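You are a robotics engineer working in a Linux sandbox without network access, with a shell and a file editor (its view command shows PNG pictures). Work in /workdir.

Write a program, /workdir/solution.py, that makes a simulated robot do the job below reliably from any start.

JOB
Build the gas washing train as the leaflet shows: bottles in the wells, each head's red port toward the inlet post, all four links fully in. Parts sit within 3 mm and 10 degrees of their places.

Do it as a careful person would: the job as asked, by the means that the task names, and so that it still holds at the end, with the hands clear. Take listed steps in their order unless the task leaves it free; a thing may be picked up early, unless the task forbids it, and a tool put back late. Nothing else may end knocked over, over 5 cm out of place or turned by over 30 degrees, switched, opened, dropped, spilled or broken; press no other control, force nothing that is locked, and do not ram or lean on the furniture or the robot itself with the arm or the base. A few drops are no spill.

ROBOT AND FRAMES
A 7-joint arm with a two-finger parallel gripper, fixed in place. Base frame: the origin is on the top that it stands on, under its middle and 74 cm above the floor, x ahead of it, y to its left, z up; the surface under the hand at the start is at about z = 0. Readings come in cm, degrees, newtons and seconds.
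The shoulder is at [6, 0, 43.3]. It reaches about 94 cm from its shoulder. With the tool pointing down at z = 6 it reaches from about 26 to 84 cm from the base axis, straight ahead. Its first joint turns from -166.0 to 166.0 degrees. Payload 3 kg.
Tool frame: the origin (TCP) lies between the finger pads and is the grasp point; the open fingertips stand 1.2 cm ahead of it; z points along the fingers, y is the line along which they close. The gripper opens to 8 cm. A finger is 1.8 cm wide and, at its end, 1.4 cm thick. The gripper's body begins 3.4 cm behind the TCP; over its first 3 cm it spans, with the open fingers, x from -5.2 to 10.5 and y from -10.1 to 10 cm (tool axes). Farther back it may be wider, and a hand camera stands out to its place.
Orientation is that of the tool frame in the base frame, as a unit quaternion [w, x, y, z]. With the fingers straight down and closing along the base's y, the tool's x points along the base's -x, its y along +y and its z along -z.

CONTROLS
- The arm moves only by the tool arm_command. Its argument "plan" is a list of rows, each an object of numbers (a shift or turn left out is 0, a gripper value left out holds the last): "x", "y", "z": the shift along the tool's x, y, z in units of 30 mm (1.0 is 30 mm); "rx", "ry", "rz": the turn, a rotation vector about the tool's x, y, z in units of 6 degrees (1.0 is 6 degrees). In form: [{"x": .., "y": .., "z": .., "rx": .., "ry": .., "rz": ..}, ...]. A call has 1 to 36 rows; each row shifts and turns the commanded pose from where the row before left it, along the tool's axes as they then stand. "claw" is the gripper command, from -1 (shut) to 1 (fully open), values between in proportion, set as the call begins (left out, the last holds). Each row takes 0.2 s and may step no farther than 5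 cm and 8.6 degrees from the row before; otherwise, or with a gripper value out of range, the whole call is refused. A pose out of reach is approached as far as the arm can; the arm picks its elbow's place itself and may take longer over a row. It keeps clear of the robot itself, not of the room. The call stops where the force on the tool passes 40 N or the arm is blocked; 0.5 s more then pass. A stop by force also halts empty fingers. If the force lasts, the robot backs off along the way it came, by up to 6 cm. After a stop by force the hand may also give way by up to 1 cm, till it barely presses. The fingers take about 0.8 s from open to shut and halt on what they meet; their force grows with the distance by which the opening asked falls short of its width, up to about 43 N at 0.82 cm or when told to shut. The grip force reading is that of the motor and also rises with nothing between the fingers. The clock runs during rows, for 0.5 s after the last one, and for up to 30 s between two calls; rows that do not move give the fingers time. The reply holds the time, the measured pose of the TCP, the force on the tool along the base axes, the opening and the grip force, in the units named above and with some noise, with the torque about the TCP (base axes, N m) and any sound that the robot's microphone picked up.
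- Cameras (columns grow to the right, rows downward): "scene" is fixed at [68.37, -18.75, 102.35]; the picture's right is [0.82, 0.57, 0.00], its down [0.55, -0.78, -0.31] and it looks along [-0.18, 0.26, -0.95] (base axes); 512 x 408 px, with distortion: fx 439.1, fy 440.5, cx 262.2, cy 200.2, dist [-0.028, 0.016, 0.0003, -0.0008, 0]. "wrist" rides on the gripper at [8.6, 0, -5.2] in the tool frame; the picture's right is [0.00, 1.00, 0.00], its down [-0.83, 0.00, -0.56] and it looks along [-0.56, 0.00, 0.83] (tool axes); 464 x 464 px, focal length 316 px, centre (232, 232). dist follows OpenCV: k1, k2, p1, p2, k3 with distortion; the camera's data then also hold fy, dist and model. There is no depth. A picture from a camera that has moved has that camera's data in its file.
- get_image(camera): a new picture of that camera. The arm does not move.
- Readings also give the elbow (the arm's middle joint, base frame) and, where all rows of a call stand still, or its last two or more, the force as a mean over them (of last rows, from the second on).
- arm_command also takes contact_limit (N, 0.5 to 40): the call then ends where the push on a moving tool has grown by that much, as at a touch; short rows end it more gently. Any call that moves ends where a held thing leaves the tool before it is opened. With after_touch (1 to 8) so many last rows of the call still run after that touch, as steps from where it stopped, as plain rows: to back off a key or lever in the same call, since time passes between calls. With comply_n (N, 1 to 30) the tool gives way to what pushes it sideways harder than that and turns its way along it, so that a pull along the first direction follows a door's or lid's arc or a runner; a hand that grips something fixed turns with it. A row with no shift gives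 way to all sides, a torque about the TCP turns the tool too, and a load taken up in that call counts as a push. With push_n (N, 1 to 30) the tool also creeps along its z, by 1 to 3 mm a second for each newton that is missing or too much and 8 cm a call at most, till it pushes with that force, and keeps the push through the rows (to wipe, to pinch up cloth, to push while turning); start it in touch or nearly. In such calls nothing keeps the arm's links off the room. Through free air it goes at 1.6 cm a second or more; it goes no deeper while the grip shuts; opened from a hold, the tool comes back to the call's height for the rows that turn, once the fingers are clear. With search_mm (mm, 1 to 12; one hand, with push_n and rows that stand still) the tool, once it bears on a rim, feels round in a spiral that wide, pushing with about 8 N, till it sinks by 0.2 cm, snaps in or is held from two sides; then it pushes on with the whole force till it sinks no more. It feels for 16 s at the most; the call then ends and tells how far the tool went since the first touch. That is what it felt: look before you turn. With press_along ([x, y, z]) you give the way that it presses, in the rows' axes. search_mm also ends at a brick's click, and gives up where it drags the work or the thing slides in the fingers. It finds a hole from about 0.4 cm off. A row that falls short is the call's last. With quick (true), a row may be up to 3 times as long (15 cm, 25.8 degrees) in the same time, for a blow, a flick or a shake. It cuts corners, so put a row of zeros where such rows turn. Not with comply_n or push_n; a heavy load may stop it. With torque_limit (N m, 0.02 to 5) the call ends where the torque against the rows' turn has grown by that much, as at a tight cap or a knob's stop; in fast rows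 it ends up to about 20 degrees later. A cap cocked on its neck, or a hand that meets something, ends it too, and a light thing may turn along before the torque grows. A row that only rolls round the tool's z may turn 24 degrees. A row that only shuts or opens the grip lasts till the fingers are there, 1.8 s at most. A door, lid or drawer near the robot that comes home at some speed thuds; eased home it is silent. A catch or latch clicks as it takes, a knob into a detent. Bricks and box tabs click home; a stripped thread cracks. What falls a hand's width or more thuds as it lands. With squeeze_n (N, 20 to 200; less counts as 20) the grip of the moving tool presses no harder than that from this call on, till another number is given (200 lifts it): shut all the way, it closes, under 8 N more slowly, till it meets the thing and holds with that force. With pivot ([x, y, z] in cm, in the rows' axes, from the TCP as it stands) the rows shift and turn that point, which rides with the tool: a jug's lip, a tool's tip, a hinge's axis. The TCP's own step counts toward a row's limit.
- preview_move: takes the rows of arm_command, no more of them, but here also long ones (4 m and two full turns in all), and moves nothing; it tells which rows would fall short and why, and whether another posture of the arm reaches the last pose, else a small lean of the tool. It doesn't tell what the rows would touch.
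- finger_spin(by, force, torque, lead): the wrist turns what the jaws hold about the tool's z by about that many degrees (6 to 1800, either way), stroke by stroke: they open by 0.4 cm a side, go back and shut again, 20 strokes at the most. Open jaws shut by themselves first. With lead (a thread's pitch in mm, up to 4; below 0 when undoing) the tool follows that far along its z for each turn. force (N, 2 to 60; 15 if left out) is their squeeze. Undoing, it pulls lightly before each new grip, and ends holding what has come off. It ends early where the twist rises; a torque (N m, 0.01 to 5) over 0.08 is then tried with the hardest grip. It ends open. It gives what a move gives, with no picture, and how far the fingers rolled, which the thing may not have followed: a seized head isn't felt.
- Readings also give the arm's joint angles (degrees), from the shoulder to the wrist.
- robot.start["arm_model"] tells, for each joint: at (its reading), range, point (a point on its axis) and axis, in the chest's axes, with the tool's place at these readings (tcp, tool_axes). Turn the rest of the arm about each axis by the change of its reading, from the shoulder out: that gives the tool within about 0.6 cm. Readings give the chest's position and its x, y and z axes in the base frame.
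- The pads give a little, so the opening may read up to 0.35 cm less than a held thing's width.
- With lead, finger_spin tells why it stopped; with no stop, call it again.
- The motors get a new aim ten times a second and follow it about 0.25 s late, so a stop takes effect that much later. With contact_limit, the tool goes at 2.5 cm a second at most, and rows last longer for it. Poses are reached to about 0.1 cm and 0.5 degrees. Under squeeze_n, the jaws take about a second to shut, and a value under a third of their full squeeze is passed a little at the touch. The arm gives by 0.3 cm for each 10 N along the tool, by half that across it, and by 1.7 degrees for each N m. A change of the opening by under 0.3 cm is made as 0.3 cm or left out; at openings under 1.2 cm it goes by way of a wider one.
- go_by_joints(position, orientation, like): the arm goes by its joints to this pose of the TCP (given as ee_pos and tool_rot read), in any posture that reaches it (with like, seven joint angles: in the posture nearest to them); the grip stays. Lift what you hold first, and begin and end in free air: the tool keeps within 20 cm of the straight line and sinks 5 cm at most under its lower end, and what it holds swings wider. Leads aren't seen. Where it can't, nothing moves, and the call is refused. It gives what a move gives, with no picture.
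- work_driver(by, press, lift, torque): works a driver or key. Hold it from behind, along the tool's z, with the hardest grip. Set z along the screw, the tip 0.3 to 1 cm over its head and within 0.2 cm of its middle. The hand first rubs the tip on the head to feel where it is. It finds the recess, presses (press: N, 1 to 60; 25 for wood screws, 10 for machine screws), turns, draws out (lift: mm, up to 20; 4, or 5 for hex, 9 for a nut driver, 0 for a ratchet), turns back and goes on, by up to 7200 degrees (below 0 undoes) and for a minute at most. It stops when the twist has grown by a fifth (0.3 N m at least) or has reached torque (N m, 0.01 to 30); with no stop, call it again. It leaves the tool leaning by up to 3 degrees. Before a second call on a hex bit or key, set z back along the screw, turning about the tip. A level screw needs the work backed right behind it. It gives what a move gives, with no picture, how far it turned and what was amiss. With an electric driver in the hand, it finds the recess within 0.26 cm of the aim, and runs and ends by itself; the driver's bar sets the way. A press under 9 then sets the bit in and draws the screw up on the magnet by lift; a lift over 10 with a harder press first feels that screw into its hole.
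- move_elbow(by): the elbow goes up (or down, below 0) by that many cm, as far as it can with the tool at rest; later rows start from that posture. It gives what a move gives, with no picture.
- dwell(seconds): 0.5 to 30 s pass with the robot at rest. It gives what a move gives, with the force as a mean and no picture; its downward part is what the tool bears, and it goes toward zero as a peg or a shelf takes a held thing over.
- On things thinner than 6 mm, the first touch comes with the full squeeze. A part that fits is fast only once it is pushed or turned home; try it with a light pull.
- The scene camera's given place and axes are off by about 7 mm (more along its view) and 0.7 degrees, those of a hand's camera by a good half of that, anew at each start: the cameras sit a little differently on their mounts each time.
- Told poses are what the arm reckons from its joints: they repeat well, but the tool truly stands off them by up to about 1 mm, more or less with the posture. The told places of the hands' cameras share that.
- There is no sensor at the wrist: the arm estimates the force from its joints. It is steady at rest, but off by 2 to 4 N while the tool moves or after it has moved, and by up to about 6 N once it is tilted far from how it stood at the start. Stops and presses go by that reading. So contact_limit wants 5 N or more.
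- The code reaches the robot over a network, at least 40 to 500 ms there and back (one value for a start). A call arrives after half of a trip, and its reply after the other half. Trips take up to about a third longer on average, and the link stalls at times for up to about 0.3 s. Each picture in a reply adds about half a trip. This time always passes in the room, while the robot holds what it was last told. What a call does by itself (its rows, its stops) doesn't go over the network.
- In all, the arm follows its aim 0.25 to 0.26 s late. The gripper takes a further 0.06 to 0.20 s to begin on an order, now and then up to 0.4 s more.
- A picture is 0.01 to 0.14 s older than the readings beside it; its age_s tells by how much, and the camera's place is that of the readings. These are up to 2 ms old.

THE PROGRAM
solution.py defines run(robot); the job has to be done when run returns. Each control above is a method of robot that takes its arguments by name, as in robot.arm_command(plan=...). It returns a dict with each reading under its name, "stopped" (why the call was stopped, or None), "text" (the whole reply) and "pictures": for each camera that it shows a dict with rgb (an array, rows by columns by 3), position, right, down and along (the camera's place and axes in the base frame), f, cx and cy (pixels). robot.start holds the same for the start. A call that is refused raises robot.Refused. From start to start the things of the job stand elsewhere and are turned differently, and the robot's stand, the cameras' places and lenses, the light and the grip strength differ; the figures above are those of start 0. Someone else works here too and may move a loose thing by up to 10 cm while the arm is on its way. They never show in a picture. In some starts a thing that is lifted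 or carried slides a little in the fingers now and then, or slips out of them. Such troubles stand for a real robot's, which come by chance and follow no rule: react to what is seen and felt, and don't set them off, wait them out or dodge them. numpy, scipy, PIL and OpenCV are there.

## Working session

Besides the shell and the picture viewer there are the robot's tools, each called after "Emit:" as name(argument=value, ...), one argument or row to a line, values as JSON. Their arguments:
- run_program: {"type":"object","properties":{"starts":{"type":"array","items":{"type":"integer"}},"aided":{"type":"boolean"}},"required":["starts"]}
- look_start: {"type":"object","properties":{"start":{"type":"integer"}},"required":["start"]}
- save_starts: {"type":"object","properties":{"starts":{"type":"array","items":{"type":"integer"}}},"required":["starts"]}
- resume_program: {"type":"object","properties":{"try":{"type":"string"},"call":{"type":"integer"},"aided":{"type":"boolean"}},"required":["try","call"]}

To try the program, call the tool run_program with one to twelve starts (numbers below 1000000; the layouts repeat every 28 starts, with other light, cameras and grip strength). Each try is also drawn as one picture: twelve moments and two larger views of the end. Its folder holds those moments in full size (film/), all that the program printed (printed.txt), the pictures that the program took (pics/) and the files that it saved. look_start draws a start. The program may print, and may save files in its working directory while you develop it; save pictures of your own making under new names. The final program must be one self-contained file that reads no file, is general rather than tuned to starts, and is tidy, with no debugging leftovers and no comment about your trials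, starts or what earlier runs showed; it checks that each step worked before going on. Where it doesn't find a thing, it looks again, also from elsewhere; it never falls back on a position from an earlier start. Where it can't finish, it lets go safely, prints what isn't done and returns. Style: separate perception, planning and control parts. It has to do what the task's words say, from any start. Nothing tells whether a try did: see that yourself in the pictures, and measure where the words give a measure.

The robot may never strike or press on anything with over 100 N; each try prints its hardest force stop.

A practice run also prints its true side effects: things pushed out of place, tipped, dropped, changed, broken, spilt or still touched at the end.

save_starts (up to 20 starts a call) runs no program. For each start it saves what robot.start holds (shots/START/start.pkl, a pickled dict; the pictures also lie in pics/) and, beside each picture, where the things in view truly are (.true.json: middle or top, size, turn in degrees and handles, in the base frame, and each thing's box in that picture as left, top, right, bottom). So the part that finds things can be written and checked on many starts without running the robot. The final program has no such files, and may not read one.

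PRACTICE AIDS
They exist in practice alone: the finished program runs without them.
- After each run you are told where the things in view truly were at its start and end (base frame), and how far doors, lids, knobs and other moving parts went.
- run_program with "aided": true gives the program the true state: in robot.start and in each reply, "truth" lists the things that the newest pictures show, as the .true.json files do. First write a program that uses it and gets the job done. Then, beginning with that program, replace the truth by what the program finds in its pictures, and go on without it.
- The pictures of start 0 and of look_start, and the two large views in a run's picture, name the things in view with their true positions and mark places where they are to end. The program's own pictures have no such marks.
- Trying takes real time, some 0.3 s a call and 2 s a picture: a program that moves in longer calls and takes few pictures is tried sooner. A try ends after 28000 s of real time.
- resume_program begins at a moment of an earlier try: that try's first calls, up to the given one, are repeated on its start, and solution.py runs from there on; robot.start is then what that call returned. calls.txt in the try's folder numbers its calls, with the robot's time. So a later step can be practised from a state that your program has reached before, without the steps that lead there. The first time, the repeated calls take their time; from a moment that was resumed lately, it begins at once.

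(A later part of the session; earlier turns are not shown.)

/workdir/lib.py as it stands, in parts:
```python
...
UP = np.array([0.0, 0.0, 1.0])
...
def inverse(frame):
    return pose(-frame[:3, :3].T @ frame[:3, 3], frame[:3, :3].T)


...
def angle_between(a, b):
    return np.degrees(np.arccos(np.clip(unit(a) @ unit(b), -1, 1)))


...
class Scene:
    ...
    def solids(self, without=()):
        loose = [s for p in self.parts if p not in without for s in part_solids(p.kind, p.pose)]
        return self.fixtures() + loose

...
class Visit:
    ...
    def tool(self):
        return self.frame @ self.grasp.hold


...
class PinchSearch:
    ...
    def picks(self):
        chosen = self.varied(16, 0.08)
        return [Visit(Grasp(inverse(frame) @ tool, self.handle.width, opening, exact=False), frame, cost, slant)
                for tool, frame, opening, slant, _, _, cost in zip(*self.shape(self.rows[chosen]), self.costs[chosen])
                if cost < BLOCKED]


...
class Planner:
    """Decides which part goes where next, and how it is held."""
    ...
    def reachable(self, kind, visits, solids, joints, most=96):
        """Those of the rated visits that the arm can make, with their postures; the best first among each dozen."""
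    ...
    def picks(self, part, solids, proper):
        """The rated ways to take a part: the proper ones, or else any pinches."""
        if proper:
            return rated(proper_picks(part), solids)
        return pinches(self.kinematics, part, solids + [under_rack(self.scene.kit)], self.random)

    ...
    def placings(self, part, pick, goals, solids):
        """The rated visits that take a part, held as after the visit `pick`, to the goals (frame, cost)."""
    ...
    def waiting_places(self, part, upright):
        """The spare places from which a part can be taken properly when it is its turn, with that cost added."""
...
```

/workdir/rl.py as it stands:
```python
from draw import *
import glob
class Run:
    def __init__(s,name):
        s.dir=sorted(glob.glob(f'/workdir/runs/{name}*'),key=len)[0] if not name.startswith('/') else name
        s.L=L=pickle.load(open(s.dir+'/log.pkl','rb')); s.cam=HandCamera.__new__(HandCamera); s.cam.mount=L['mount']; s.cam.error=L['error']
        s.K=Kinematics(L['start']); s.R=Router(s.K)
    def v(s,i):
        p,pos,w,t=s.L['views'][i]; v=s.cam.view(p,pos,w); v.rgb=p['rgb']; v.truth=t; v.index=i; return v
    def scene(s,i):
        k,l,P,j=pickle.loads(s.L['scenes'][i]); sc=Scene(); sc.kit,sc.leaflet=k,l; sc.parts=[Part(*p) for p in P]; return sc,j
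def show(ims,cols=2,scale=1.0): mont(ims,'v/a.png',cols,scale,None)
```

Emit:
run_program(
  starts=[255,256,258,264,268,270,271,273,277,279,253,265],
)

```text
start 255: the program ran to its end; ended at 450 s after 313 calls; force stops 0; side effects: none; picture: runs/031_start255/film.png
truly, at the start (base frame, cm): gas washing bottle middle [40.6, -8.9, 5.3], turned -144.0 degrees; bottle head middle [59.7, -57.7, 6.9], turned -20.0 degrees; tube link middle [33.5, -27.3, 3.3], turned -135.0 degrees; gas washing bottle middle [32.8, -17.3, 5.3], turned -140.0 degrees; bottle head middle [64.1, -53.3, 6.9], turned -85.0 degrees; tube link middle [40.4, -38.7, 3.3], turned -45.0 degrees; gas washing bottle middle [21.4, -23.4, 5.3], turned 23.0 degrees; bottle head middle [68.4, -48.9, 6.9], turned -30.0 degrees; tube link middle [52.7, -44.5, 3.3], turned 6.0 degrees; gas washing bottle middle [26.9, -19.5, 5.3], turned -45.0 degrees; bottle head middle [72.8, -44.5, 6.9], turned -65.0 degrees; tube link middle [59.5, -27.3, 3.3], turned 58.0 degrees; bottle block middle [51.4, -32.0, 6.9], turned -45.0 degrees; gas train kit board middle [49.6, -34.5, 4.7], turned -45.0 degrees
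truly, at the end (base frame, cm): gas washing bottle middle [55.7, -36.4, 6.5], turned -143.0 degrees; bottle head middle [47.8, -28.5, 8.3], turned -46.0 degrees; tube link middle [49.8, -30.5, 13.9], turned -43.0 degrees; gas washing bottle middle [51.8, -32.4, 6.5], turned -169.0 degrees; bottle head middle [55.8, -36.4, 8.3], turned -46.0 degrees; tube link middle [45.8, -26.5, 13.9], turned -45.0 degrees; gas washing bottle middle [59.7, -40.3, 6.5], turned -51.0 degrees; bottle head middle [59.8, -40.4, 8.3], turned -46.0 degrees; tube link middle [57.8, -38.4, 13.9], turned -46.0 degrees; gas washing bottle middle [47.8, -28.4, 6.5], turned -165.0 degrees; bottle head middle [51.8, -32.4, 8.3], turned -45.0 degrees; tube link middle [53.8, -34.3, 13.9], turned 135.0 degrees; bottle block middle [51.4, -32.0, 6.9], turned -45.0 degrees; gas train kit board middle [49.6, -34.5, 4.7], turned -45.0 degrees; gas train leaflet middle [75.2, -14.7, 13.3], turned -62.0 degrees
The gas washing train is built.

start 256: the program ran to its end; ended at 435 s after 314 calls; force stops 0; side effects: none; picture: runs/031_start256/film.png
truly, at the start (base frame, cm): gas washing bottle middle [35.2, 12.5, 5.3], turned 106.0 degrees; bottle head middle [83.0, -3.6, 6.9], turned 25.0 degrees; tube link middle [43.3, -5.5, 3.3], turned -135.0 degrees; gas washing bottle middle [40.7, 19.6, 5.3], turned -70.0 degrees; bottle head middle [83.0, 2.6, 6.9], turned -40.0 degrees; tube link middle [59.4, 1.4, 3.3], turned -154.0 degrees; gas washing bottle middle [41.0, 12.9, 5.3], turned 107.0 degrees; bottle head middle [83.0, 8.8, 6.9], turned 15.0 degrees; tube link middle [66.9, -0.4, 3.3], turned -126.0 degrees; gas washing bottle middle [32.8, 0.2, 5.3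], turned 0.0 degrees; bottle head middle [83.0, 15.0, 6.9], turned -20.0 degrees; tube link middle [67.8, 19.2, 3.3], turned -157.0 degrees; gas train leaflet middle [61.9, 38.3, 13.3], turned -4.0 degrees; bottle block middle [59.0, 8.7, 6.9], turned 0.0 degrees; gas train kit board middle [59.5, 5.7, 4.7], turned 0.0 degrees
truly, at the end (base frame, cm): gas washing bottle middle [59.6, 8.7, 6.5], turned 76.0 degrees; bottle head middle [53.9, 8.7, 8.3], turned 0.0 degrees; tube link middle [51.1, 8.7, 13.9], turned -179.0 degrees; gas washing bottle middle [53.9, 8.6, 6.5], turned -85.0 degrees; bottle head middle [65.2, 8.6, 8.3], turned -1.0 degrees; tube link middle [68.0, 8.6, 13.9], turned 2.0 degrees; gas washing bottle middle [65.2, 8.6, 6.5], turned 137.0 degrees; bottle head middle [70.7, 8.7, 8.3], turned 0.0 degrees; tube link middle [62.4, 8.6, 13.9], turned 0.0 degrees; gas washing bottle middle [70.7, 8.7, 6.5], turned -105.0 degrees; bottle head middle [59.5, 8.6, 8.3], turned -1.0 degrees; tube link middle [56.7, 8.7, 13.9], turned -1.0 degrees; bottle block middle [59.0, 8.7, 6.9], turned 0.0 degrees; gas train kit board middle [59.5, 5.7, 4.7], turned 0.0 degrees; gas train leaflet middle [61.9, 38.3, 13.3], turned -4.0 degrees
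The gas washing train is built.

start 258: the program ran to its end; ended at 597 s after 366 calls; force stops 0; side effects: none; picture: runs/031_start258/film.png
truly, at the start (base frame, cm): gas washing bottle middle [45.1, 25.7, 1.6], turned -178.0 degrees; bottle head middle [83.0, -3.6, 6.9], turned 25.0 degrees; tube link middle [39.8, 1.0, 3.3], turned 152.0 degrees; gas washing bottle middle [32.9, 15.5, 5.3], turned -154.0 degrees; bottle head middle [83.0, 2.6, 6.9], turned -40.0 degrees; tube link middle [52.2, -0.5, 3.3], turned 4.0 degrees; gas washing bottle middle [60.6, 17.1, 5.3], turned 94.0 degrees; bottle head middle [83.0, 8.8, 6.9], turned 15.0 degrees; tube link middle [61.5, 1.9, 3.3], turned -152.0 degrees; gas washing bottle middle [32.8, 0.2, 5.3], turned 0.0 degrees; bottle head middle [83.0, 15.0, 6.9], turned -20.0 degrees; tube link middle [45.0, 1.4, 3.3], turned -114.0 degrees; bottle block middle [59.0, 8.7, 6.9], turned 0.0 degrees; gas train kit board middle [59.5, 5.7, 4.7], turned 0.0 degrees
truly, at the end (base frame, cm): gas washing bottle middle [65.1, 8.7, 6.5], turned -57.0 degrees; bottle head middle [53.8, 8.7, 8.3], turned 1.0 degrees; tube link middle [62.3, 8.6, 13.9], turned 179.0 degrees; gas washing bottle middle [53.9, 8.7, 6.5], turned -151.0 degrees; bottle head middle [65.1, 8.6, 8.3], turned 1.0 degrees; tube link middle [56.7, 8.7, 13.9], turned 0.0 degrees; gas washing bottle middle [70.7, 8.7, 6.5], turned 34.0 degrees; bottle head middle [70.7, 8.8, 8.3], turned 2.0 degrees; tube link middle [51.0, 8.7, 13.9], turned 179.0 degrees; gas washing bottle middle [59.5, 8.7, 6.5], turned -105.0 degrees; bottle head middle [59.5, 8.7, 8.3], turned 0.0 degrees; tube link middle [68.0, 8.7, 13.9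], turned 2.0 degrees; bottle block middle [59.0, 8.7, 6.9], turned 0.0 degrees; gas train kit board middle [59.5, 5.7, 4.7], turned 0.0 degrees; gas train leaflet middle [71.0, 34.2, 13.3], turned -3.0 degrees
The gas washing train is built.

start 264: the program ran to its end; ended at 448 s after 289 calls; force stops 0; side effects: none; picture: runs/031_start264/film.png
truly, at the start (base frame, cm): gas washing bottle middle [41.2, 19.4, 5.3], turned 149.0 degrees; bottle head middle [83.0, 1.4, 6.9], turned 25.0 degrees; tube link middle [41.7, -2.4, 3.3], turned 28.0 degrees; gas washing bottle middle [41.8, 7.6, 5.3], turned 172.0 degrees; bottle head middle [83.0, 7.6, 6.9], turned -40.0 degrees; tube link middle [56.0, 1.2, 3.3], turned 0.0 degrees; gas washing bottle middle [53.4, 21.4, 5.3], turned 170.0 degrees; bottle head middle [83.0, 13.8, 6.9], turned 15.0 degrees; tube link middle [50.4, 6.4, 3.3], turned 74.0 degrees; gas washing bottle middle [32.8, 5.2, 5.3], turned 0.0 degrees; bottle head middle [83.0, 20.0, 6.9], turned -20.0 degrees; tube link middle [68.5, -2.3, 3.3], turned -155.0 degrees; bottle block middle [59.0, 13.7, 6.9], turned 0.0 degrees; gas train kit board middle [59.5, 10.7, 4.7], turned 0.0 degrees; gas train leaflet middle [65.1, 40.3, 13.3], turned -6.0 degrees
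truly, at the end (base frame, cm): gas washing bottle middle [53.9, 13.7, 6.5], turned -165.0 degrees; bottle head middle [53.9, 13.7, 8.3], turned 0.0 degrees; tube link middle [51.2, 13.7, 13.9], turned 2.0 degrees; gas washing bottle middle [59.6, 13.6, 6.5], turned 141.0 degrees; bottle head middle [65.2, 13.6, 8.3], turned 1.0 degrees; tube link middle [62.4, 13.6, 13.9], turned 0.0 degrees; gas washing bottle middle [65.2, 13.7, 6.5], turned -160.0 degrees; bottle head middle [70.7, 13.6, 8.3], turned 0.0 degrees; tube link middle [68.0, 13.6, 13.9], turned 0.0 degrees; gas washing bottle middle [70.7, 13.7, 6.5], turned -105.0 degrees; bottle head middle [59.6, 13.6, 8.3], turned 0.0 degrees; tube link middle [56.7, 13.6, 13.9], turned 178.0 degrees; bottle block middle [59.0, 13.7, 6.9], turned 0.0 degrees; gas train kit board middle [59.5, 10.7, 4.7], turned 0.0 degrees; gas train leaflet middle [65.1, 40.3, 13.3], turned -6.0 degrees
The gas washing train is built.

start 268: the program ran to its end; ended at 578 s after 338 calls; force stops 0; side effects: none; picture: runs/031_start268/film.png
truly, at the start (base frame, cm): gas washing bottle middle [72.7, -3.1, 5.3], turned -112.0 degrees; bottle head middle [83.0, -8.6, 6.9], turned 25.0 degrees; tube link middle [36.5, -9.6, 3.3], turned -142.0 degrees; gas washing bottle middle [56.4, 11.2, 5.3], turned 99.0 degrees; bottle head middle [83.0, -2.4, 6.9], turned -40.0 degrees; tube link middle [50.4, -6.7, 3.3], turned -179.0 degrees; gas washing bottle middle [46.6, -11.7, 5.3], turned -17.0 degrees; bottle head middle [83.0, 3.8, 6.9], turned 15.0 degrees; tube link middle [61.6, -4.4, 3.3], turned 48.0 degrees; gas washing bottle middle [32.8, -4.8, 5.3], turned 0.0 degrees; bottle head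 middle [83.0, 10.0, 6.9], turned -20.0 degrees; tube link middle [66.4, 12.8, 3.3], turned -49.0 degrees; bottle block middle [59.0, 3.7, 6.9], turned 0.0 degrees; gas train kit board middle [59.5, 0.7, 4.7], turned 0.0 degrees
truly, at the end (base frame, cm): gas washing bottle middle [59.6, 3.6, 6.5], turned -111.0 degrees; bottle head middle [53.9, 3.7, 8.3], turned 1.0 degrees; tube link middle [56.7, 3.7, 13.9], turned 179.0 degrees; gas washing bottle middle [65.2, 3.7, 6.5], turned 69.0 degrees; bottle head middle [65.1, 3.7, 8.3], turned 1.0 degrees; tube link middle [51.1, 3.7, 13.9], turned -179.0 degrees; gas washing bottle middle [53.9, 3.7, 6.5], turned -2.0 degrees; bottle head middle [70.8, 3.7, 8.3], turned -1.0 degrees; tube link middle [68.0, 3.7, 13.9], turned 0.0 degrees; gas washing bottle middle [70.7, 3.7, 6.5], turned -90.0 degrees; bottle head middle [59.6, 3.7, 8.3], turned 0.0 degrees; tube link middle [62.4, 3.7, 13.9], turned 0.0 degrees; bottle block middle [59.0, 3.7, 6.9], turned 0.0 degrees; gas train kit board middle [59.5, 0.7, 4.7], turned 0.0 degrees; gas train leaflet middle [63.7, 29.8, 13.3], turned 5.0 degrees
The gas washing train is built.

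start 270: the program ran to its end; ended at 817 s after 374 calls; force stops 0; side effects: none; picture: runs/031_start270/film.png
truly, at the start (base frame, cm): gas washing bottle middle [64.2, 20.3, 5.3], turned 108.0 degrees; bottle head middle [78.0, 1.4, 6.9], turned 25.0 degrees; tube link middle [40.3, -0.1, 3.3], turned 171.0 degrees; gas washing bottle middle [29.0, -0.7, 5.3], turned -72.0 degrees; bottle head middle [78.0, 7.6, 6.9], turned -40.0 degrees; tube link middle [48.8, 1.1, 3.3], turned 116.0 degrees; bottle head middle [78.0, 13.8, 6.9], turned 15.0 degrees; tube link middle [56.4, 6.3, 3.3], turned 167.0 degrees; gas washing bottle middle [27.8, 5.2, 5.3], turned 0.0 degrees; bottle head middle [78.0, 20.0, 6.9], turned -20.0 degrees; tube link middle [72.9, 19.4, 3.3], turned -102.0 degrees; bottle block middle [54.0, 13.7, 6.9], turned 0.0 degrees; gas train kit board middle [54.5, 10.7, 4.7], turned 0.0 degrees; gas train leaflet middle [49.9, 41.7, 13.3], turned -5.0 degrees
truly, at the end (base frame, cm): gas washing bottle middle [54.5, 13.6, 6.5], turned 93.0 degrees; bottle head middle [49.0, 13.6, 8.3], turned 0.0 degrees; tube link middle [51.7, 13.6, 13.9], turned 179.0 degrees; gas washing bottle middle [48.9, 13.6, 6.5], turned 168.0 degrees; bottle head middle [60.2, 13.7, 8.3], turned 0.0 degrees; tube link middle [57.3, 13.6, 13.9], turned -179.0 degrees; gas washing bottle middle [60.1, 13.7, 6.5], turned -32.0 degrees; bottle head middle [65.7, 13.6, 8.3], turned 0.0 degrees; tube link middle [62.9, 13.7, 13.9], turned 179.0 degrees; gas washing bottle middle [65.8, 13.7, 6.5], turned -105.0 degrees; bottle head middle [54.6, 13.6, 8.3], turned 0.0 degrees; tube link middle [46.1, 13.6, 13.9], turned 180.0 degrees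; bottle block middle [54.0, 13.7, 6.9], turned 0.0 degrees; gas train kit board middle [54.5, 10.7, 4.7], turned 0.0 degrees; gas train leaflet middle [49.9, 41.7, 13.3], turned -5.0 degrees
The gas washing train is built.

start 271: the program ran to its end; ended at 478 s after 314 calls; force stops 0; side effects: none; picture: runs/031_start271/film.png
truly, at the start (base frame, cm): gas washing bottle middle [35.4, 23.8, 5.3], turned -108.0 degrees; bottle head middle [61.2, 56.1, 6.9], turned 70.0 degrees; tube link middle [17.5, 36.7, 3.3], turned -116.0 degrees; gas washing bottle middle [31.5, 32.0, 5.3], turned 139.0 degrees; bottle head middle [56.9, 60.5, 6.9], turned 5.0 degrees; tube link middle [45.9, 49.4, 3.3], turned 40.0 degrees; gas washing bottle middle [32.6, 55.9, 5.3], turned 156.0 degrees; bottle head middle [52.5, 64.9, 6.9], turned 60.0 degrees; tube link middle [44.0, 44.3, 3.3], turned 117.0 degrees; gas washing bottle middle [23.1, 23.3, 5.3], turned 45.0 degrees; bottle head middle [48.1, 69.3, 6.9], turned 25.0 degrees; tube link middle [38.4, 60.7, 3.3], turned -103.0 degrees; bottle block middle [35.6, 47.9, 6.9], turned 45.0 degrees; gas train kit board middle [38.0, 46.1, 4.7], turned 45.0 degrees
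truly, at the end (base frame, cm): gas washing bottle middle [43.9, 56.2, 6.5], turned -137.0 degrees; bottle head middle [32.0, 44.3, 8.3], turned 46.0 degrees; tube link middle [41.9, 54.2, 13.9], turned -134.0 degrees; gas washing bottle middle [39.9, 52.2, 6.5], turned -176.0 degrees; bottle head middle [40.0, 52.2, 8.3], turned 46.0 degrees; tube link middle [30.1, 42.3, 13.9], turned 45.0 degrees; gas washing bottle middle [36.0, 48.3, 6.5], turned 155.0 degrees; bottle head middle [43.9, 56.2, 8.3], turned 45.0 degrees; tube link middle [34.0, 46.4, 13.9], turned 44.0 degrees; gas washing bottle middle [31.9, 44.3, 6.5], turned 15.0 degrees; bottle head middle [36.0, 48.3, 8.3], turned 44.0 degrees; tube link middle [38.0, 50.2, 13.9], turned -135.0 degrees; bottle block middle [35.6, 47.9, 6.9], turned 45.0 degrees; gas train kit board middle [38.0, 46.1, 4.7], turned 45.0 degrees; gas train leaflet middle [15.1, 69.2, 13.3], turned 35.0 degrees
The gas washing train is built.

start 273: the program ran to its end; ended at 648 s after 340 calls; force stops 0; side effects: none; picture: runs/031_start273/film.png
truly, at the start (base frame, cm): gas washing bottle middle [59.6, 21.0, 5.3], turned -175.0 degrees; bottle head middle [83.0, 1.4, 6.9], turned 25.0 degrees; tube link middle [72.6, -2.7, 3.3], turned -166.0 degrees; gas washing bottle middle [45.1, 21.9, 5.3], turned 69.0 degrees; bottle head middle [83.0, 7.6, 6.9], turned -40.0 degrees; tube link middle [57.3, 5.8, 3.3], turned 44.0 degrees; gas washing bottle middle [36.6, 20.5, 5.3], turned 7.0 degrees; bottle head middle [83.0, 13.8, 6.9], turned 15.0 degrees; tube link middle [63.2, 1.2, 3.3], turned 0.0 degrees; gas washing bottle middle [32.8, 5.2, 5.3], turned 0.0 degrees; bottle head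 middle [83.0, 20.0, 6.9], turned -20.0 degrees; tube link middle [45.4, 6.1, 3.3], turned 170.0 degrees; gas train leaflet middle [53.9, 40.3, 13.3], turned 4.0 degrees; bottle block middle [59.0, 13.7, 6.9], turned 0.0 degrees; gas train kit board middle [59.5, 10.7, 4.7], turned 0.0 degrees
truly, at the end (base frame, cm): gas washing bottle middle [65.2, 13.7, 6.5], turned -175.0 degrees; bottle head middle [53.9, 13.7, 8.3], turned 1.0 degrees; tube link middle [62.3, 13.7, 13.9], turned 179.0 degrees; gas washing bottle middle [59.6, 13.7, 6.5], turned 39.0 degrees; bottle head middle [65.2, 13.7, 8.3], turned 2.0 degrees; tube link middle [51.1, 13.7, 13.9], turned -179.0 degrees; gas washing bottle middle [53.9, 13.7, 6.5], turned -23.0 degrees; bottle head middle [70.8, 13.6, 8.3], turned -1.0 degrees; tube link middle [68.0, 13.7, 13.9], turned -1.0 degrees; gas washing bottle middle [70.8, 13.7, 6.5], turned -105.0 degrees; bottle head middle [59.6, 13.7, 8.3], turned 2.0 degrees; tube link middle [56.7, 13.7, 13.9], turned 179.0 degrees; bottle block middle [59.0, 13.7, 6.9], turned 0.0 degrees; gas train kit board middle [59.5, 10.7, 4.7], turned 0.0 degrees; gas train leaflet middle [53.9, 40.3, 13.3], turned 4.0 degrees
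The gas washing train is built.

start 277: the program ran to its end; ended at 657 s after 372 calls; force stops 0; side effects: none; picture: runs/031_start277/film.png
truly, at the start (base frame, cm): gas washing bottle middle [17.1, 36.2, 5.3], turned -101.0 degrees; bottle head middle [64.8, 52.6, 6.9], turned 70.0 degrees; tube link middle [23.8, 40.3, 3.3], turned -169.0 degrees; gas washing bottle middle [35.8, 19.5, 5.3], turned -86.0 degrees; bottle head middle [60.4, 57.0, 6.9], turned 5.0 degrees; tube link middle [49.3, 46.6, 3.3], turned 37.0 degrees; gas washing bottle middle [32.9, 28.3, 5.3], turned 160.0 degrees; bottle head middle [56.0, 61.4, 6.9], turned 60.0 degrees; tube link middle [45.3, 40.2, 3.3], turned 2.0 degrees; gas washing bottle middle [26.6, 19.8, 5.3], turned 45.0 degrees; bottle head middle [51.6, 65.8, 6.9], turned 25.0 degrees; tube link middle [48.0, 60.6, 3.3], turned -47.0 degrees; bottle block middle [39.1, 44.3, 6.9], turned 45.0 degrees; gas train kit board middle [41.6, 42.6, 4.7], turned 45.0 degrees; gas train leaflet middle [13.6, 59.7, 13.3], turned 44.0 degrees
truly, at the end (base frame, cm): gas washing bottle middle [39.5, 44.7, 6.5], turned -116.0 degrees; bottle head middle [35.6, 40.8, 8.3], turned 44.0 degrees; tube link middle [41.5, 46.7, 13.9], turned -134.0 degrees; gas washing bottle middle [47.4, 52.6, 6.5], turned -101.0 degrees; bottle head middle [43.5, 48.7, 8.3], turned 44.0 degrees; tube link middle [37.6, 42.8, 13.9], turned 45.0 degrees; gas washing bottle middle [35.5, 40.7, 6.5], turned -139.0 degrees; bottle head middle [47.4, 52.7, 8.3], turned 45.0 degrees; tube link middle [45.4, 50.7, 13.9], turned -135.0 degrees; gas washing bottle middle [43.4, 48.7, 6.5], turned -75.0 degrees; bottle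 head middle [39.5, 44.7, 8.3], turned 45.0 degrees; tube link middle [33.5, 38.7, 13.9], turned -135.0 degrees; bottle block middle [39.1, 44.3, 6.9], turned 45.0 degrees; gas train kit board middle [41.6, 42.6, 4.7], turned 45.0 degrees; gas train leaflet middle [13.6, 59.7, 13.3], turned 44.0 degrees
The gas washing train is built.

start 279: the program ran to its end; ended at 1070 s after 491 calls; force stops 0; side effects: none; picture: runs/031_start279/film.png
truly, at the start (base frame, cm): gas washing bottle middle [60.5, -39.7, 5.3], turned -22.0 degrees; bottle head middle [52.6, -64.8, 6.9], turned -20.0 degrees; tube link middle [28.3, -34.7, 3.3], turned -83.0 degrees; gas washing bottle middle [11.9, -29.3, 5.3], turned -41.0 degrees; bottle head middle [57.0, -60.4, 6.9], turned -85.0 degrees; tube link middle [38.1, -45.5, 3.3], turned -74.0 degrees; gas washing bottle middle [18.8, -37.2, 5.3], turned 68.0 degrees; bottle head middle [61.4, -56.0, 6.9], turned -30.0 degrees; tube link middle [45.0, -50.3, 3.3], turned -95.0 degrees; gas washing bottle middle [19.8, -26.6, 5.3], turned -45.0 degrees; bottle head middle [65.8, -51.6, 6.9], turned -65.0 degrees; tube link middle [44.8, -29.1, 3.3], turned -68.0 degrees; gas train leaflet middle [61.4, -17.3, 13.3], turned -37.0 degrees; bottle block middle [44.3, -39.1, 6.9], turned -45.0 degrees
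truly, at the end (base frame, cm): gas washing bottle middle [48.7, -43.5, 6.5], turned -37.0 degrees; bottle head middle [40.8, -35.5, 8.3], turned -44.0 degrees; tube link middle [42.8, -37.6, 13.9], turned -46.0 degrees; gas washing bottle middle [52.6, -47.4, 6.5], turned -58.0 degrees; bottle head middle [48.7, -43.5, 8.3], turned -43.0 degrees; tube link middle [50.8, -45.5, 13.9], turned -45.0 degrees; gas washing bottle middle [40.7, -35.5, 6.5], turned -51.0 degrees; bottle head middle [52.7, -47.4, 8.3], turned -45.0 degrees; tube link middle [46.8, -41.6, 13.9], turned -46.0 degrees; gas washing bottle middle [44.7, -39.5, 6.5], turned -30.0 degrees; bottle head middle [44.8, -39.5, 8.3], turned -44.0 degrees; tube link middle [38.8, -33.6, 13.9], turned -45.0 degrees; bottle block middle [44.3, -39.1, 6.9], turned -45.0 degrees; gas train kit board middle [42.6, -41.6, 4.7], turned -45.0 degrees; gas train leaflet middle [61.4, -17.3, 13.3], turned -37.0 degrees
the link is not in the fingers; looking again
The gas washing train is built.

start 253: the program ran to its end; ended at 1020 s after 580 calls; force stops 0; side effects: none; picture: runs/031_start253/film.png
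truly, at the start (base frame, cm): gas washing bottle middle [50.0, -1.9, 5.3], turned 98.0 degrees; bottle head middle [78.0, 1.4, 6.9], turned 25.0 degrees; gas washing bottle middle [18.1, 20.0, 1.6], turned -89.0 degrees; bottle head middle [78.0, 7.6, 6.9], turned -40.0 degrees; tube link middle [54.6, 5.1, 3.3], turned -148.0 degrees; gas washing bottle middle [53.7, 29.3, 2.3], turned -3.0 degrees; bottle head middle [78.0, 13.8, 6.9], turned 15.0 degrees; tube link middle [46.1, 5.9, 3.3], turned 126.0 degrees; gas washing bottle middle [27.8, 5.2, 5.3], turned 0.0 degrees; bottle head middle [78.0, 20.0, 6.9], turned -20.0 degrees; tube link middle [87.3, 14.5, 0.9], turned -11.0 degrees; bottle block middle [54.0, 13.7, 6.9], turned 0.0 degrees; gas train kit board middle [54.5, 10.7, 4.7], turned 0.0 degrees; gas train leaflet middle [53.8, 42.9, 13.3], turned -3.0 degrees
truly, at the end (base frame, cm): gas washing bottle middle [65.8, 13.7, 6.5], turned 98.0 degrees; bottle head middle [48.9, 13.7, 8.3], turned 0.0 degrees; tube link middle [63.0, 13.7, 13.9], turned 2.0 degrees; gas washing bottle middle [60.1, 13.6, 6.5], turned -96.0 degrees; bottle head middle [60.1, 13.6, 8.3], turned 0.0 degrees; tube link middle [57.2, 13.7, 13.9], turned 179.0 degrees; gas washing bottle middle [48.9, 13.7, 6.5], turned -121.0 degrees; bottle head middle [65.8, 13.7, 8.3], turned 0.0 degrees; tube link middle [51.7, 13.7, 13.9], turned 0.0 degrees; gas washing bottle middle [54.5, 13.7, 6.5], turned -90.0 degrees; bottle head middle [54.5, 13.7, 8.3], turned 0.0 degrees; tube link middle [46.1, 13.7, 13.9], turned 1.0 degrees; bottle block middle [54.0, 13.7, 6.9], turned 0.0 degrees; gas train kit board middle [54.5, 10.7, 4.7], turned 0.0 degrees; gas train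 leaflet middle [53.8, 42.9, 13.3], turned -3.0 degrees
the link is not in the fingers; looking again
The gas washing train is built.

start 265: the program ran to its end; ended at 639 s after 386 calls; force stops 0; side effects: none; picture: runs/031_start265/film.png
truly, at the start (base frame, cm): gas washing bottle middle [32.8, 16.6, 5.3], turned -163.0 degrees; bottle head middle [78.0, -3.6, 6.9], turned 25.0 degrees; tube link middle [72.0, -0.4, 3.3], turned -139.0 degrees; gas washing bottle middle [26.7, 15.8, 5.3], turned -63.0 degrees; bottle head middle [78.0, 2.6, 6.9], turned -40.0 degrees; tube link middle [63.0, 0.5, 3.3], turned 141.0 degrees; gas washing bottle middle [48.3, 16.9, 5.3], turned 72.0 degrees; bottle head middle [78.0, 8.8, 6.9], turned 15.0 degrees; tube link middle [55.0, 1.0, 3.3], turned -82.0 degrees; gas washing bottle middle [27.8, 0.2, 5.3], turned 0.0 degrees; bottle head middle [78.0, 15.0, 6.9], turned -20.0 degrees; tube link middle [84.4, 14.5, 1.7], turned -45.0 degrees; bottle block middle [54.0, 8.7, 6.9], turned 0.0 degrees; gas train kit board middle [54.5, 5.7, 4.7], turned 0.0 degrees; gas train leaflet middle [63.4, 35.7, 13.3], turned -12.0 degrees
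truly, at the end (base frame, cm): gas washing bottle middle [60.1, 8.7, 6.5], turned -178.0 degrees; bottle head middle [48.9, 8.6, 8.3], turned 0.0 degrees; tube link middle [51.7, 8.6, 13.9], turned -179.0 degrees; gas washing bottle middle [54.5, 8.6, 6.5], turned 148.0 degrees; bottle head middle [60.2, 8.6, 8.3], turned -1.0 degrees; tube link middle [57.3, 8.6, 13.9], turned -179.0 degrees; gas washing bottle middle [65.7, 8.7, 6.5], turned 30.0 degrees; bottle head middle [65.7, 8.6, 8.3], turned 0.0 degrees; tube link middle [63.0, 8.6, 13.9], turned 1.0 degrees; gas washing bottle middle [48.9, 8.6, 6.5], turned -120.0 degrees; bottle head middle [54.6, 8.6, 8.3], turned -1.0 degrees; tube link middle [46.2, 8.6, 13.9], turned -1.0 degrees; bottle block middle [54.0, 8.7, 6.9], turned 0.0 degrees; gas train kit board middle [54.5, 5.7, 4.7], turned 0.0 degrees; gas train leaflet middle [63.4, 35.7, 13.3], turned -12.0 degrees
The gas washing train is built.
```

```bash
cd /workdir; cp -r src src_v031; for s in 279 253; do grep -E "MOVE|TROUBLE|left the tool|STOCK|REFUSED" runs/031_start$s/dev.txt | cut -c1-175; echo; done; cat t50.py | head -30
```

```text
  34.0 #28 STOCK 13 views; missing []
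  34.0 #28 MOVE 0 link (-0.41 -8.90 1.00 t0.0 y151.0) PARK (-18.00 6.00 1.00 t0.0 y-60.0)  w1.3 lean 0/0 cost 0.4 1.4 cpu 58 
  94.8 #48 MOVE 1 bottle (-26.71 -8.49 1.00 t0.0 y45.0) SEAT (0.00 0.00 2.20 t0.0 y60.0)  w3.2 lean 0/0 cost 1.6 0.1 cpu 18 
 143.0 #68 MOVE 2 bottle (11.41 11.04 1.00 t0.0 y45.0) SEAT (5.60 0.00 2.20 t0.0 y180.0)  w3.2 lean 0/0 cost 0.4 0.1 cpu 18 
 189.7 #88 MOVE 3 bottle (-30.31 -16.03 1.00 t0.0 y45.1) SEAT (11.20 -0.00 2.20 t0.0 y135.0)  w3.2 lean 0/0 cost 1.4 0.2 cpu 18 
 258.2 #111 MOVE 4 bottle (-19.90 -16.69 1.00 t0.0 y45.2) SEAT (-5.60 -0.00 2.20 t0.0 y30.0)  w3.2 lean 0/0 cost 0.3 0.6 cpu 18 
 305.2 #131 MOVE 5 head (23.50 0.12 11.40 t0.0 y13.8) SEAT (11.20 -0.00 12.80 t0.0 y-0.0)  w3.4 lean 0/0 cost 2.1 0.8 cpu 17 
 352.7 #152 MOVE 6 head (23.50 -6.08 11.40 t0.0 y-41.9) SEAT (5.60 0.00 12.80 t0.0 y-0.0)  w3.4 lean 0/0 cost 2.1 0.8 cpu 17 
 399.8 #174 MOVE 7 head (23.48 6.34 11.40 t0.0 y-23.1) SEAT (0.00 0.00 12.80 t0.0 y-0.0)  w3.4 lean 0/0 cost 2.1 0.8 cpu 18 
 448.3 #196 MOVE 8 head (23.51 -12.28 11.40 t0.0 y23.6) SEAT (-5.60 -0.00 12.80 t0.0 y-0.0)  w3.4 lean 12/12 cost 3.1 0.8 cpu 18 
 496.8 #218 MOVE 9 link (-17.98 5.95 1.00 t0.0 y-59.8) SEAT (8.40 -0.00 11.60 t0.0 y-0.0)  w1.3 lean 0/0 cost 0.8 0.2 cpu 0 
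 527.4 #239 MOVE 10 link (7.89 -7.38 1.00 t0.0 y130.3) SEAT (2.80 0.00 11.60 t0.0 y180.0)  w1.3 lean 15/15 cost 2.3 0.2 cpu 0 
 557.2 #261 MOVE 11 link (-15.03 -8.21 1.00 t0.0 y-37.2) PARK (-21.50 2.00 1.00 t0.0 y-60.0) PINCH w4.4 lean 3/3 cost 1.4 1.2 cpu 26 
 625.3 #288 STOCK 75 views; missing []
 625.3 #288 MOVE 12 link (-21.63 2.01 1.00 t0.0 y120.9) SEAT (-2.80 -0.00 11.60 t0.0 y-0.0)  w1.3 lean 0/0 cost 0.7 0.2 cpu 0 
 653.8 #309 MOVE 13 link (-7.34 7.40 1.00 t0.0 y157.8) PARK (-21.50 -3.00 1.00 t0.0 y-30.0) PINCH w4.4 lean 18/18 cost 2.2 2.0 cpu 16 
 691.7 #321   stop: the held thing left the tool; the commanded pose is now the measured o F [-0.2, 0.9, -0.2] w 0.0 at [41.83, -25.75, 16.0]
 691.7 #321 TROUBLE a move was stopped: the held thing left the tool; the commanded pose is now the measured one
 691.7 #321 TROUBLE the link is not in the fingers
 714.0 #334 STOCK 88 views; missing []
 714.0 #334 MOVE 14 link (-19.21 14.19 4.56 t178.0 y-137.4) PARK (-27.50 6.08 5.68 t178.1 y-128.1) PINCH w0.6 lean 16/16 cost 11.0 5.9 cpu 36 LOW2 h1.7 yaw 9
 789.7 #360 STOCK 95 views; missing []
 789.7 #360 MOVE 15 link (-27.23 5.84 5.47 t177.9 y56.0) PARK (-27.48 -10.96 5.66 t178.8 y112.2) PINCH w0.6 lean 42/42 cost 4.3 9.0 cpu 22 LOW2 h1.7 yaw 56
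 857.8 #385 STOCK 102 views; missing []
 857.8 #385 MOVE 16 link (-27.42 -11.03 5.55 t177.6 y-68.1) PARK (-27.50 -7.43 5.67 t178.3 y-41.2) PINCH w4.4 lean 41/41 cost 3.4 6.3 cpu 17 LOW2 h1.7 yaw 24
 920.4 #412 STOCK 109 views; missing []
 920.4 #412 MOVE 17 link (-27.42 -7.67 5.46 t179.5 y137.8) PARK (-29.80 -11.00 1.64 t90.0 y-90.0) PINCH w4.4 lean 62/28 cost 3.9 7.1 cpu 17 LOW2 h3.0 yaw 134
 986.8 #440 STOCK 116 views; missing []
 986.8 #440 MOVE 18 link (-29.78 -11.04 1.64 t90.0 y-91.1) PARK (-21.50 -3.00 1.00 t0.0 y-30.0)  w4.4 lean 50/40 cost 1.1 4.5 cpu 11 LOW4 h3.0 yaw 61
1033.1 #463 MOVE 19 link (-21.44 -3.04 1.00 t0.0 y-28.7) SEAT (-8.40 0.00 11.60 t0.0 y180.0)  w1.3 lean 0/0 cost 0.7 0.2 cpu 0 

  85.6 #49   REFUSED [100, 20, -59, 160, -118, -22, 71] -> [31, 13, 6, 168, -127, 0, 72] [15.03 16.42 13.32] it found no way there; nothing moved
  87.7 #50   REFUSED [66, 17, -27, 164, -122, -12, 72] -> [31, 13, 6, 168, -127, 0, 72] [15.03 16.42 13.32] it found no way there; nothing moved
  89.3 #51   REFUSED [47, 15, -10, 167, -120, -6, 66] -> [31, 13, 6, 168, -127, 0, 72] [15.03 16.42 13.32] it found no way there; nothing moved
  92.0 #52   REFUSED [101, 20, -59, 160, -118, -22, 72] -> [31, 13, 6, 168, -127, 0, 72] [15.03 16.42 13.32] it found no way there; nothing moved
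  94.2 #53   REFUSED [65, 17, -25, 162, -128, -12, 79] -> [31, 13, 6, 168, -127, 0, 72] [15.03 16.42 13.32] it found no way there; nothing moved
  95.8 #54   REFUSED [47, 15, -10, 166, -125, -6, 72] -> [31, 13, 6, 168, -127, 0, 72] [15.03 16.42 13.32] it found no way there; nothing moved
 101.4 #57   REFUSED [100, 20, -59, 160, -119, -22, 73] -> [31, 13, 6, 168, -127, 0, 72] [15.03 16.42 13.32] it found no way there; nothing moved
 103.5 #58   REFUSED [64, 17, -24, 162, -128, -11, 79] -> [31, 13, 6, 168, -127, 0, 72] [15.03 16.42 13.32] it found no way there; nothing moved
 105.2 #59   REFUSED [48, 15, -11, 165, -125, -6, 74] -> [31, 13, 6, 168, -127, 0, 72] [15.03 16.42 13.32] it found no way there; nothing moved
 111.1 #61   REFUSED [82, 13, -42, 166, -132, -12, 82] -> [31, 13, 6, 168, -127, 0, 72] [15.03 16.42 13.32] it found no way there; nothing moved
 111.1 #61   REFUSED [82, 13, -42, 166, -132, -12, 82] -> [56, 13, -18, 167, -129, -6, 77] [14.88 15.31 13.87] it found no way there; nothing moved
 112.8 #62   REFUSED [73, 13, -35, 168, -126, -10, 75] -> [56, 13, -18, 167, -129, -6, 77] [14.88 15.31 13.87] it found no way there; nothing moved
 120.5 #65   REFUSED [64, 8, 6, 168, 70, 4, -91] -> [69, 12, 11, 168, 126, 0, -136] [15.03 16.42 13.32] it found no way there; nothing moved
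 122.2 #66   REFUSED [63, 10, 12, 168, 96, 1, -113] -> [69, 12, 11, 168, 126, 0, -136] [15.03 16.42 13.32] it found no way there; nothing moved
 123.6 #67   REFUSED [66, 10, 11, 168, 111, 1, -125] -> [69, 12, 11, 168, 126, 0, -136] [15.03 16.42 13.32] it found no way there; nothing moved
 128.9 #69   REFUSED [68, 9, 2, 166, 76, 5, -98] -> [69, 12, 11, 168, 126, 0, -136] [15.03 16.42 13.32] it found no way there; nothing moved
 130.6 #70   REFUSED [68, 10, 6, 167, 100, 3, -116] -> [69, 12, 11, 168, 126, 0, -136] [15.03 16.42 13.32] it found no way there; nothing moved
 132.0 #71   REFUSED [72, 11, 6, 168, 113, 2, -126] -> [69, 12, 11, 168, 126, 0, -136] [15.03 16.42 13.32] it found no way there; nothing moved
 138.4 #74   REFUSED [64, 8, 5, 168, 71, 4, -92] -> [69, 12, 11, 168, 126, 0, -136] [15.03 16.42 13.32] it found no way there; nothing moved
 140.1 #75   REFUSED [64, 10, 11, 168, 100, 2, -116] -> [69, 12, 11, 168, 126, 0, -136] [15.03 16.42 13.32] it found no way there; nothing moved
 141.6 #76   REFUSED [68, 10, 10, 168, 113, 1, -127] -> [69, 12, 11, 168, 126, 0, -136] [15.03 16.42 13.32] it found no way there; nothing moved
 153.6 #81   REFUSED [65, 8, 4, 168, 72, 4, -93] -> [69, 12, 11, 168, 126, 0, -136] [15.03 16.42 13.32] it found no way there; nothing moved
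 155.4 #82   REFUSED [65, 10, 10, 168, 99, 2, -115] -> [69, 12, 11, 168, 126, 0, -136] [15.03 16.42 13.32] it found no way there; nothing moved
 156.8 #83   REFUSED [68, 11, 9, 168, 111, 1, -124] -> [69, 12, 11, 168, 126, 0, -136] [15.03 16.42 13.32] it found no way there; nothing moved
 163.8 #86   REFUSED [62, 5, 6, 167, 67, 8, -91] -> [69, 12, 11, 168, 126, 0, -136] [15.03 16.42 13.32] it found no way there; nothing moved
 165.5 #87   REFUSED [62, 8, 11, 168, 96, 4, -113] -> [69, 12, 11, 168, 126, 0, -136] [15.03 16.42 13.32] it found no way there; nothing moved
 167.0 #88   REFUSED [66, 10, 11, 168, 111, 2, -126] -> [69, 12, 11, 168, 126, 0, -136] [15.03 16.42 13.32] it found no way there; nothing moved
 184.4 #98 STOCK 22 views; missing []
 184.4 #98 MOVE 0 link (-8.40 -7.81 1.00 t0.0 y125.8) PARK (12.00 9.00 1.00 t0.0 y30.0)  w1.3 lean 0/0 cost 2.2 1.7 cpu 13 
 236.5 #121 MOVE 1 link (0.12 -8.60 1.00 t0.0 y-147.3) PARK (6.00 -7.50 1.00 t0.0 y90.0)  w1.3 lean 0/0 cost 0.7 3.4 cpu 12 
 283.2 #141 MOVE 2 bottle (-26.70 -8.50 1.00 t0.0 y0.0) SEAT (0.00 0.00 2.20 t0.0 y60.0)  w3.2 lean 0/0 cost 2.0 0.5 cpu 9 
 314.1 #153   REFUSED [-36, 10, 55, 153, 118, -10, 42] -> [-19, 13, 36, 147, 81, 1, 11] [51.02  8.08 20.61] it found no way there; nothing moved
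 331.9 #166 MOVE 3 bottle (-32.31 6.71 1.18 t87.6 y-176.8) PARK (-27.50 -7.30 2.60 t90.0 y0.0) PINCH w3.2 lean 2/0 cost 4.3 3.1 cpu 6 
 387.8 #192 STOCK 44 views; missing []
 387.8 #192 MOVE 4 bottle (-27.56 -7.05 2.59 t90.2 y-91.7) SEAT (5.60 0.00 2.20 t0.0 y-45.0)  w3.2 lean 32/58 cost 1.2 1.3 cpu 2 
 424.1 #214 MOVE 5 bottle (-0.82 11.47 1.45 t79.5 y90.2) PARK (-27.50 -7.30 2.60 t90.0 y0.0) PINCH w3.2 lean 9/19 cost 1.1 3.5 cpu 6 
 475.1 #240 STOCK 56 views; missing []
 475.1 #240 MOVE 6 bottle (-27.35 -7.31 2.59 t90.4 y-89.8) PARK (-0.00 9.00 1.00 t0.0 y150.0)  w3.2 lean 32/58 cost 1.3 2.1 cpu 7 
 518.7 #262 MOVE 7 bottle (-0.00 9.00 1.00 t0.0 y150.0) SEAT (-5.60 0.00 2.20 t0.0 y-15.0)  w3.2 lean 0/0 cost 0.3 0.1 cpu 1 
 548.1 #283 MOVE 8 bottle (-4.49 -15.58 1.00 t0.0 y0.0) SEAT (11.20 0.00 2.20 t0.0 y0.0)  w3.2 lean 0/0 cost 0.1 0.1 cpu 1 
 575.7 #303 MOVE 9 head (23.49 0.10 11.40 t0.0 y13.0) SEAT (11.20 0.00 12.80 t0.0 y0.0)  w3.4 lean 0/0 cost 1.9 0.7 cpu 0 
 603.9 #323 MOVE 10 head (23.44 -6.13 11.40 t0.0 y-45.5) SEAT (5.60 0.00 12.80 t0.0 y0.0)  w3.4 lean 0/0 cost 1.9 0.7 cpu 0 
 634.3 #344 MOVE 11 head (23.49 6.35 11.40 t0.0 y-19.8) SEAT (0.00 0.00 12.80 t0.0 y0.0)  w3.4 lean 0/0 cost 2.0 0.8 cpu 0 
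 665.6 #366 MOVE 12 head (23.48 -12.28 11.40 t0.0 y23.6) SEAT (-5.60 0.00 12.80 t0.0 y0.0)  w3.4 lean 0/0 cost 2.0 0.8 cpu 0 
 697.6 #388 MOVE 13 link (-22.00 7.17 1.00 t0.0 y13.7) SEAT (8.40 0.00 11.60 t0.0 y0.0)  w1.3 lean 0/0 cost 0.5 0.2 cpu 0 
 725.8 #408 MOVE 14 link (6.04 -7.53 1.00 t0.0 y90.1) SEAT (2.80 0.00 11.60 t0.0 y180.0)  w1.3 lean 0/0 cost 1.4 0.3 cpu 0 
 755.3 #429 MOVE 15 link (12.01 8.90 1.00 t0.0 y29.6) SEAT (-2.80 0.00 11.60 t0.0 y180.0)  w1.3 lean 15/15 cost 1.2 0.3 cpu 0 
 782.6 #450 MOVE 16 link (32.35 -1.37 0.92 t89.8 y168.7) PARK (-22.65 -9.01 1.64 t90.0 y30.0) PINCH w1.8 lean 23/37 cost 8.0 11.8 cpu 26 
 822.4 #458 TROUBLE the link is not in the fingers
 856.9 #477 STOCK 114 views; missing []
 856.9 #477 MOVE 17 link (32.33 -1.34 0.88 t89.6 y168.8) PARK (-22.65 -9.01 1.64 t90.0 y30.0) PINCH w1.8 lean 22/37 cost 8.9 11.8 cpu 26 
 932.9 #505 STOCK 121 views; missing []
 932.9 #505 MOVE 18 link (-22.55 -8.93 1.64 t90.0 y-149.3) PARK (-18.00 -7.50 1.00 t0.0 y0.0)  w4.4 lean 50/40 cost 0.9 5.8 cpu 17 LOW2 h3.0 yaw 149
 983.2 #525 MOVE 19 link (-17.97 -7.64 1.00 t0.0 y-1.4) SEAT (-8.40 0.00 11.60 t0.0 y180.0)  w1.3 lean 0/0 cost 1.0 0.2 cpu 0 

import glob,re,numpy as np
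for f in sorted(glob.glob('runs/0[12]*/dev.txt')):
    if f<'runs/018': continue
    L=open(f).read().split('\n')
    for i,l in enumerate(L):
        m=re.search(r'TROUBLE the (\w+) is not in the fingers',l)
        if not m: continue
        kind=m.group(1); fg=re.search(r'\(([^)]*)\)',L[i-1]).group(1).split()
        mv=[x for x in L[:i] if 'MOVE' in x][-1]; g=re.findall(r'\(([^)]*)\)',mv)
        a=np.array(g[0].split()[:3],float); p=np.array(fg[:3],float)
        before=[]
        # stock after
        j=next((k for k in range(i,len(L)) if 'STOCK' in L[k]),None)
        if j is None: continue
        c=[]
        for x in L[j+1:]:
            if 'MOVE' in x or 'TROUBLE' in x: break
            if re.search(r'  '+kind+r' \(',x) and 'forget' not in x:
                q=re.search(r'\(([^)]*)\)',x).group(1).split(); c.append((np.array(q[:3],float),q[3]))
        # those known before
        k0=max(k for k in range(i) if 'STOCK' in L[k]); old=[]
        for x in L[k0+1:i]:
            if 'MOVE' in x:
                g2=re.findall(r'\(([^)]*)\)',x)
                if x is not mv and 'PARK' in x: old.append(np.array(g2[1].split()[:3],float))
            elif re.search(r'     '+kind+r' \(',x): 
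                q=np.array(re.search(r'\(([^)]*)\)',x).group(1).split()[:3],float); old.append(q)
        old=[o for o in old if np.linalg.norm(o-a)>0.8]
        new=[(q,t) for q,t in c if all(np.linalg.norm(q-o)>0.8 for o in old)]
        stop=[x for x in L[i-4:i] if 'stop:' in x]
```

```bash
cd /workdir; cat > t59.py <<'EOF'
import glob,re,numpy as np,collections
C=collections.Counter()
for f in sorted(glob.glob('runs/0[23]*/dev.txt')):
    if f<'runs/026': continue
    for l in open(f):
        m=re.search(r'REFUSED \[([^\]]*)\] -> \[([^\]]*)\] \[([^\]]*)\] (.*)',l)
        if m:
            q=eval(m.group(2)); p=np.array(m.group(3).split(),float)
            C[(f[5:-8],q,round(float(np.hypot(*p[:2]))),round(p[2]),m.group(4)[:24])]+=1
for k,v in C.items():
    if v>=3: print(v,k)
print(sum(C.values()),len(C))
EOF
python3 t59.py; cat t20.py
```

```text
3 ('026_start86', (-24, 3, -3, 158, 47, 52, -158), 37, 20, 'it found no way there; n')
10 ('030_start225', (30, 13, 6, 168, -128, 0, 73), 22, 13, 'it found no way there; n')
15 ('030_start225', (69, 12, 10, 168, 127, 0, -139), 22, 13, 'it found no way there; n')
10 ('031_start253', (31, 13, 6, 168, -127, 0, 72), 22, 13, 'it found no way there; n')
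15 ('031_start253', (69, 12, 11, 168, 126, 0, -136), 22, 13, 'it found no way there; n')
138 85
from rl import *
import sys,time
for a in sys.argv[1:]:
    n,k=a.split(':'); r=Run(n); sc,q=r.scene(int(k)); P=Planner(r.R,sc); t0=time.time(); m=P.next_move(q)
    if m is None: print(a,'none',time.time()-t0); continue
    g=m.pick.grasp; d=lambda p:'%s t%.0f'%((inverse(sc.kit)@p)[:3,3].round(1),angle_between(p[:3,2],UP))
    print(a,m.part.kind,d(m.part.pose),d(m.place.frame),'exact' if g.exact else 'pinch','w%.1f'%g.width,'lean %.0f/%.0f'%tuple(angle_between(v.tool[:3,2],-UP) for v in (m.pick,m.place)),'c %.1f %.1f'%(m.pick.cost,m.place.cost),m.pick.joints.round(),m.place.joints.round(),'%.0fs'%(time.time()-t0),flush=True)
```

```bash
cd /workdir; cat > t60.py <<'EOF'
from rl import *
import sys,time
for a in sys.argv[1:]:
    n,k=a.split(':'); r=Run(n); sc,q=r.scene(int(k)); P=Planner(r.R,sc)
    part=[p for p in sc.parts if not p.seated and not p.upright][0]; solids=sc.solids(without=[part]); goals=P.waiting_places(part,False)
    d=lambda p:'%s t%.0f'%((inverse(sc.kit)@p)[:3,3].round(1),angle_between(p[:3,2],UP))
    print(a,d(part.pose),part.level,part.moves)
    for pick in itertools.islice(P.reachable('link',P.picks(part,solids,False),solids,q,180),14):
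        vs=P.placings(part,pick,goals,solids); ly=[v for v in vs if abs(v.frame[2,2])<0.3]
        print('  w%.1f lean %.0f c %.1f'%(pick.grasp.width,angle_between(pick.tool[:3,2],-UP),pick.cost),'lying',len(ly),ly and round(ly[0].cost,1),'all',len(vs),vs and round(vs[0].cost,1))
EOF
OMP_NUM_THREADS=1 python3 t60.py 031_start279:14 031_start279:15 031_start279:17
```

```text
031_start279:14 [-19.2  14.2   4.6] t178 False 0
  w4.4 lean 38 c 6.1 lying 13 2.0 all 125 2.0
  w4.4 lean 38 c 7.4 lying 12 2.1 all 92 2.1
  w4.4 lean 38 c 8.1 lying 12 2.1 all 92 2.1
  w0.6 lean 9 c 10.8 lying 0 [] all 120 3.9
  w0.6 lean 11 c 10.9 lying 0 [] all 112 3.9
  w0.6 lean 16 c 11.0 lying 0 [] all 100 3.8
  w0.6 lean 5 c 11.1 lying 0 [] all 108 3.8
  w0.6 lean 9 c 11.1 lying 0 [] all 120 3.9
  w0.6 lean 13 c 11.2 lying 0 [] all 120 3.9
  w0.6 lean 16 c 11.3 lying 0 [] all 100 3.8
  w0.6 lean 14 c 11.3 lying 0 [] all 118 3.9
  w0.6 lean 11 c 11.3 lying 0 [] all 112 3.9
  w0.6 lean 14 c 11.3 lying 0 [] all 118 3.9
  w0.6 lean 13 c 11.3 lying 0 [] all 120 3.9
031_start279:15 [-27.2   5.8   5.5] t178 False 1
  w0.6 lean 41 c 4.4 lying 13 1.8 all 51 1.8
  w4.4 lean 40 c 4.7 lying 0 [] all 48 3.9
  w4.4 lean 40 c 4.8 lying 0 [] all 48 3.9
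  w0.6 lean 46 c 6.0 lying 15 1.7 all 69 1.7
  w0.6 lean 41 c 6.4 lying 0 [] all 42 4.6
  w4.4 lean 40 c 6.4 lying 0 [] all 50 5.6
  w4.4 lean 42 c 6.7 lying 0 [] all 76 4.6
  w4.4 lean 43 c 6.8 lying 0 [] all 66 4.0
  w0.6 lean 41 c 6.8 lying 0 [] all 42 4.6
  w0.6 lean 43 c 7.2 lying 0 [] all 66 5.0
  w4.4 lean 42 c 7.3 lying 0 [] all 46 4.9
  w0.6 lean 41 c 7.4 lying 0 [] all 72 4.6
  w0.6 lean 41 c 8.3 lying 0 [] all 72 4.6
  w0.6 lean 46 c 9.0 lying 0 [] all 56 5.6
031_start279:17 [-27.4  -7.7   5.5] t179 False 3
  w4.4 lean 41 c 4.7 lying 0 [] all 82 4.1
  w0.6 lean 44 c 4.7 lying 17 1.7 all 85 1.7
  w4.4 lean 38 c 4.8 lying 0 [] all 84 4.2
  w0.6 lean 58 c 5.1 lying 19 2.6 all 81 2.6
  w4.4 lean 40 c 5.3 lying 0 [] all 46 4.3
  w4.4 lean 38 c 5.4 lying 0 [] all 82 4.1
  w4.4 lean 58 c 5.4 lying 0 [] all 40 6.3
  w4.4 lean 62 c 5.7 lying 0 [] all 38 6.4
  w4.4 lean 46 c 5.7 lying 0 [] all 74 4.3
  w4.4 lean 38 c 5.8 lying 0 [] all 86 4.2
  w0.6 lean 42 c 5.8 lying 11 2.6 all 49 2.6
  w0.6 lean 65 c 5.9 lying 22 2.4 all 74 2.4
  w0.6 lean 58 c 8.3 lying 19 2.6 all 81 2.6
  w4.4 lean 62 c 8.6 lying 0 [] all 38 6.4
```

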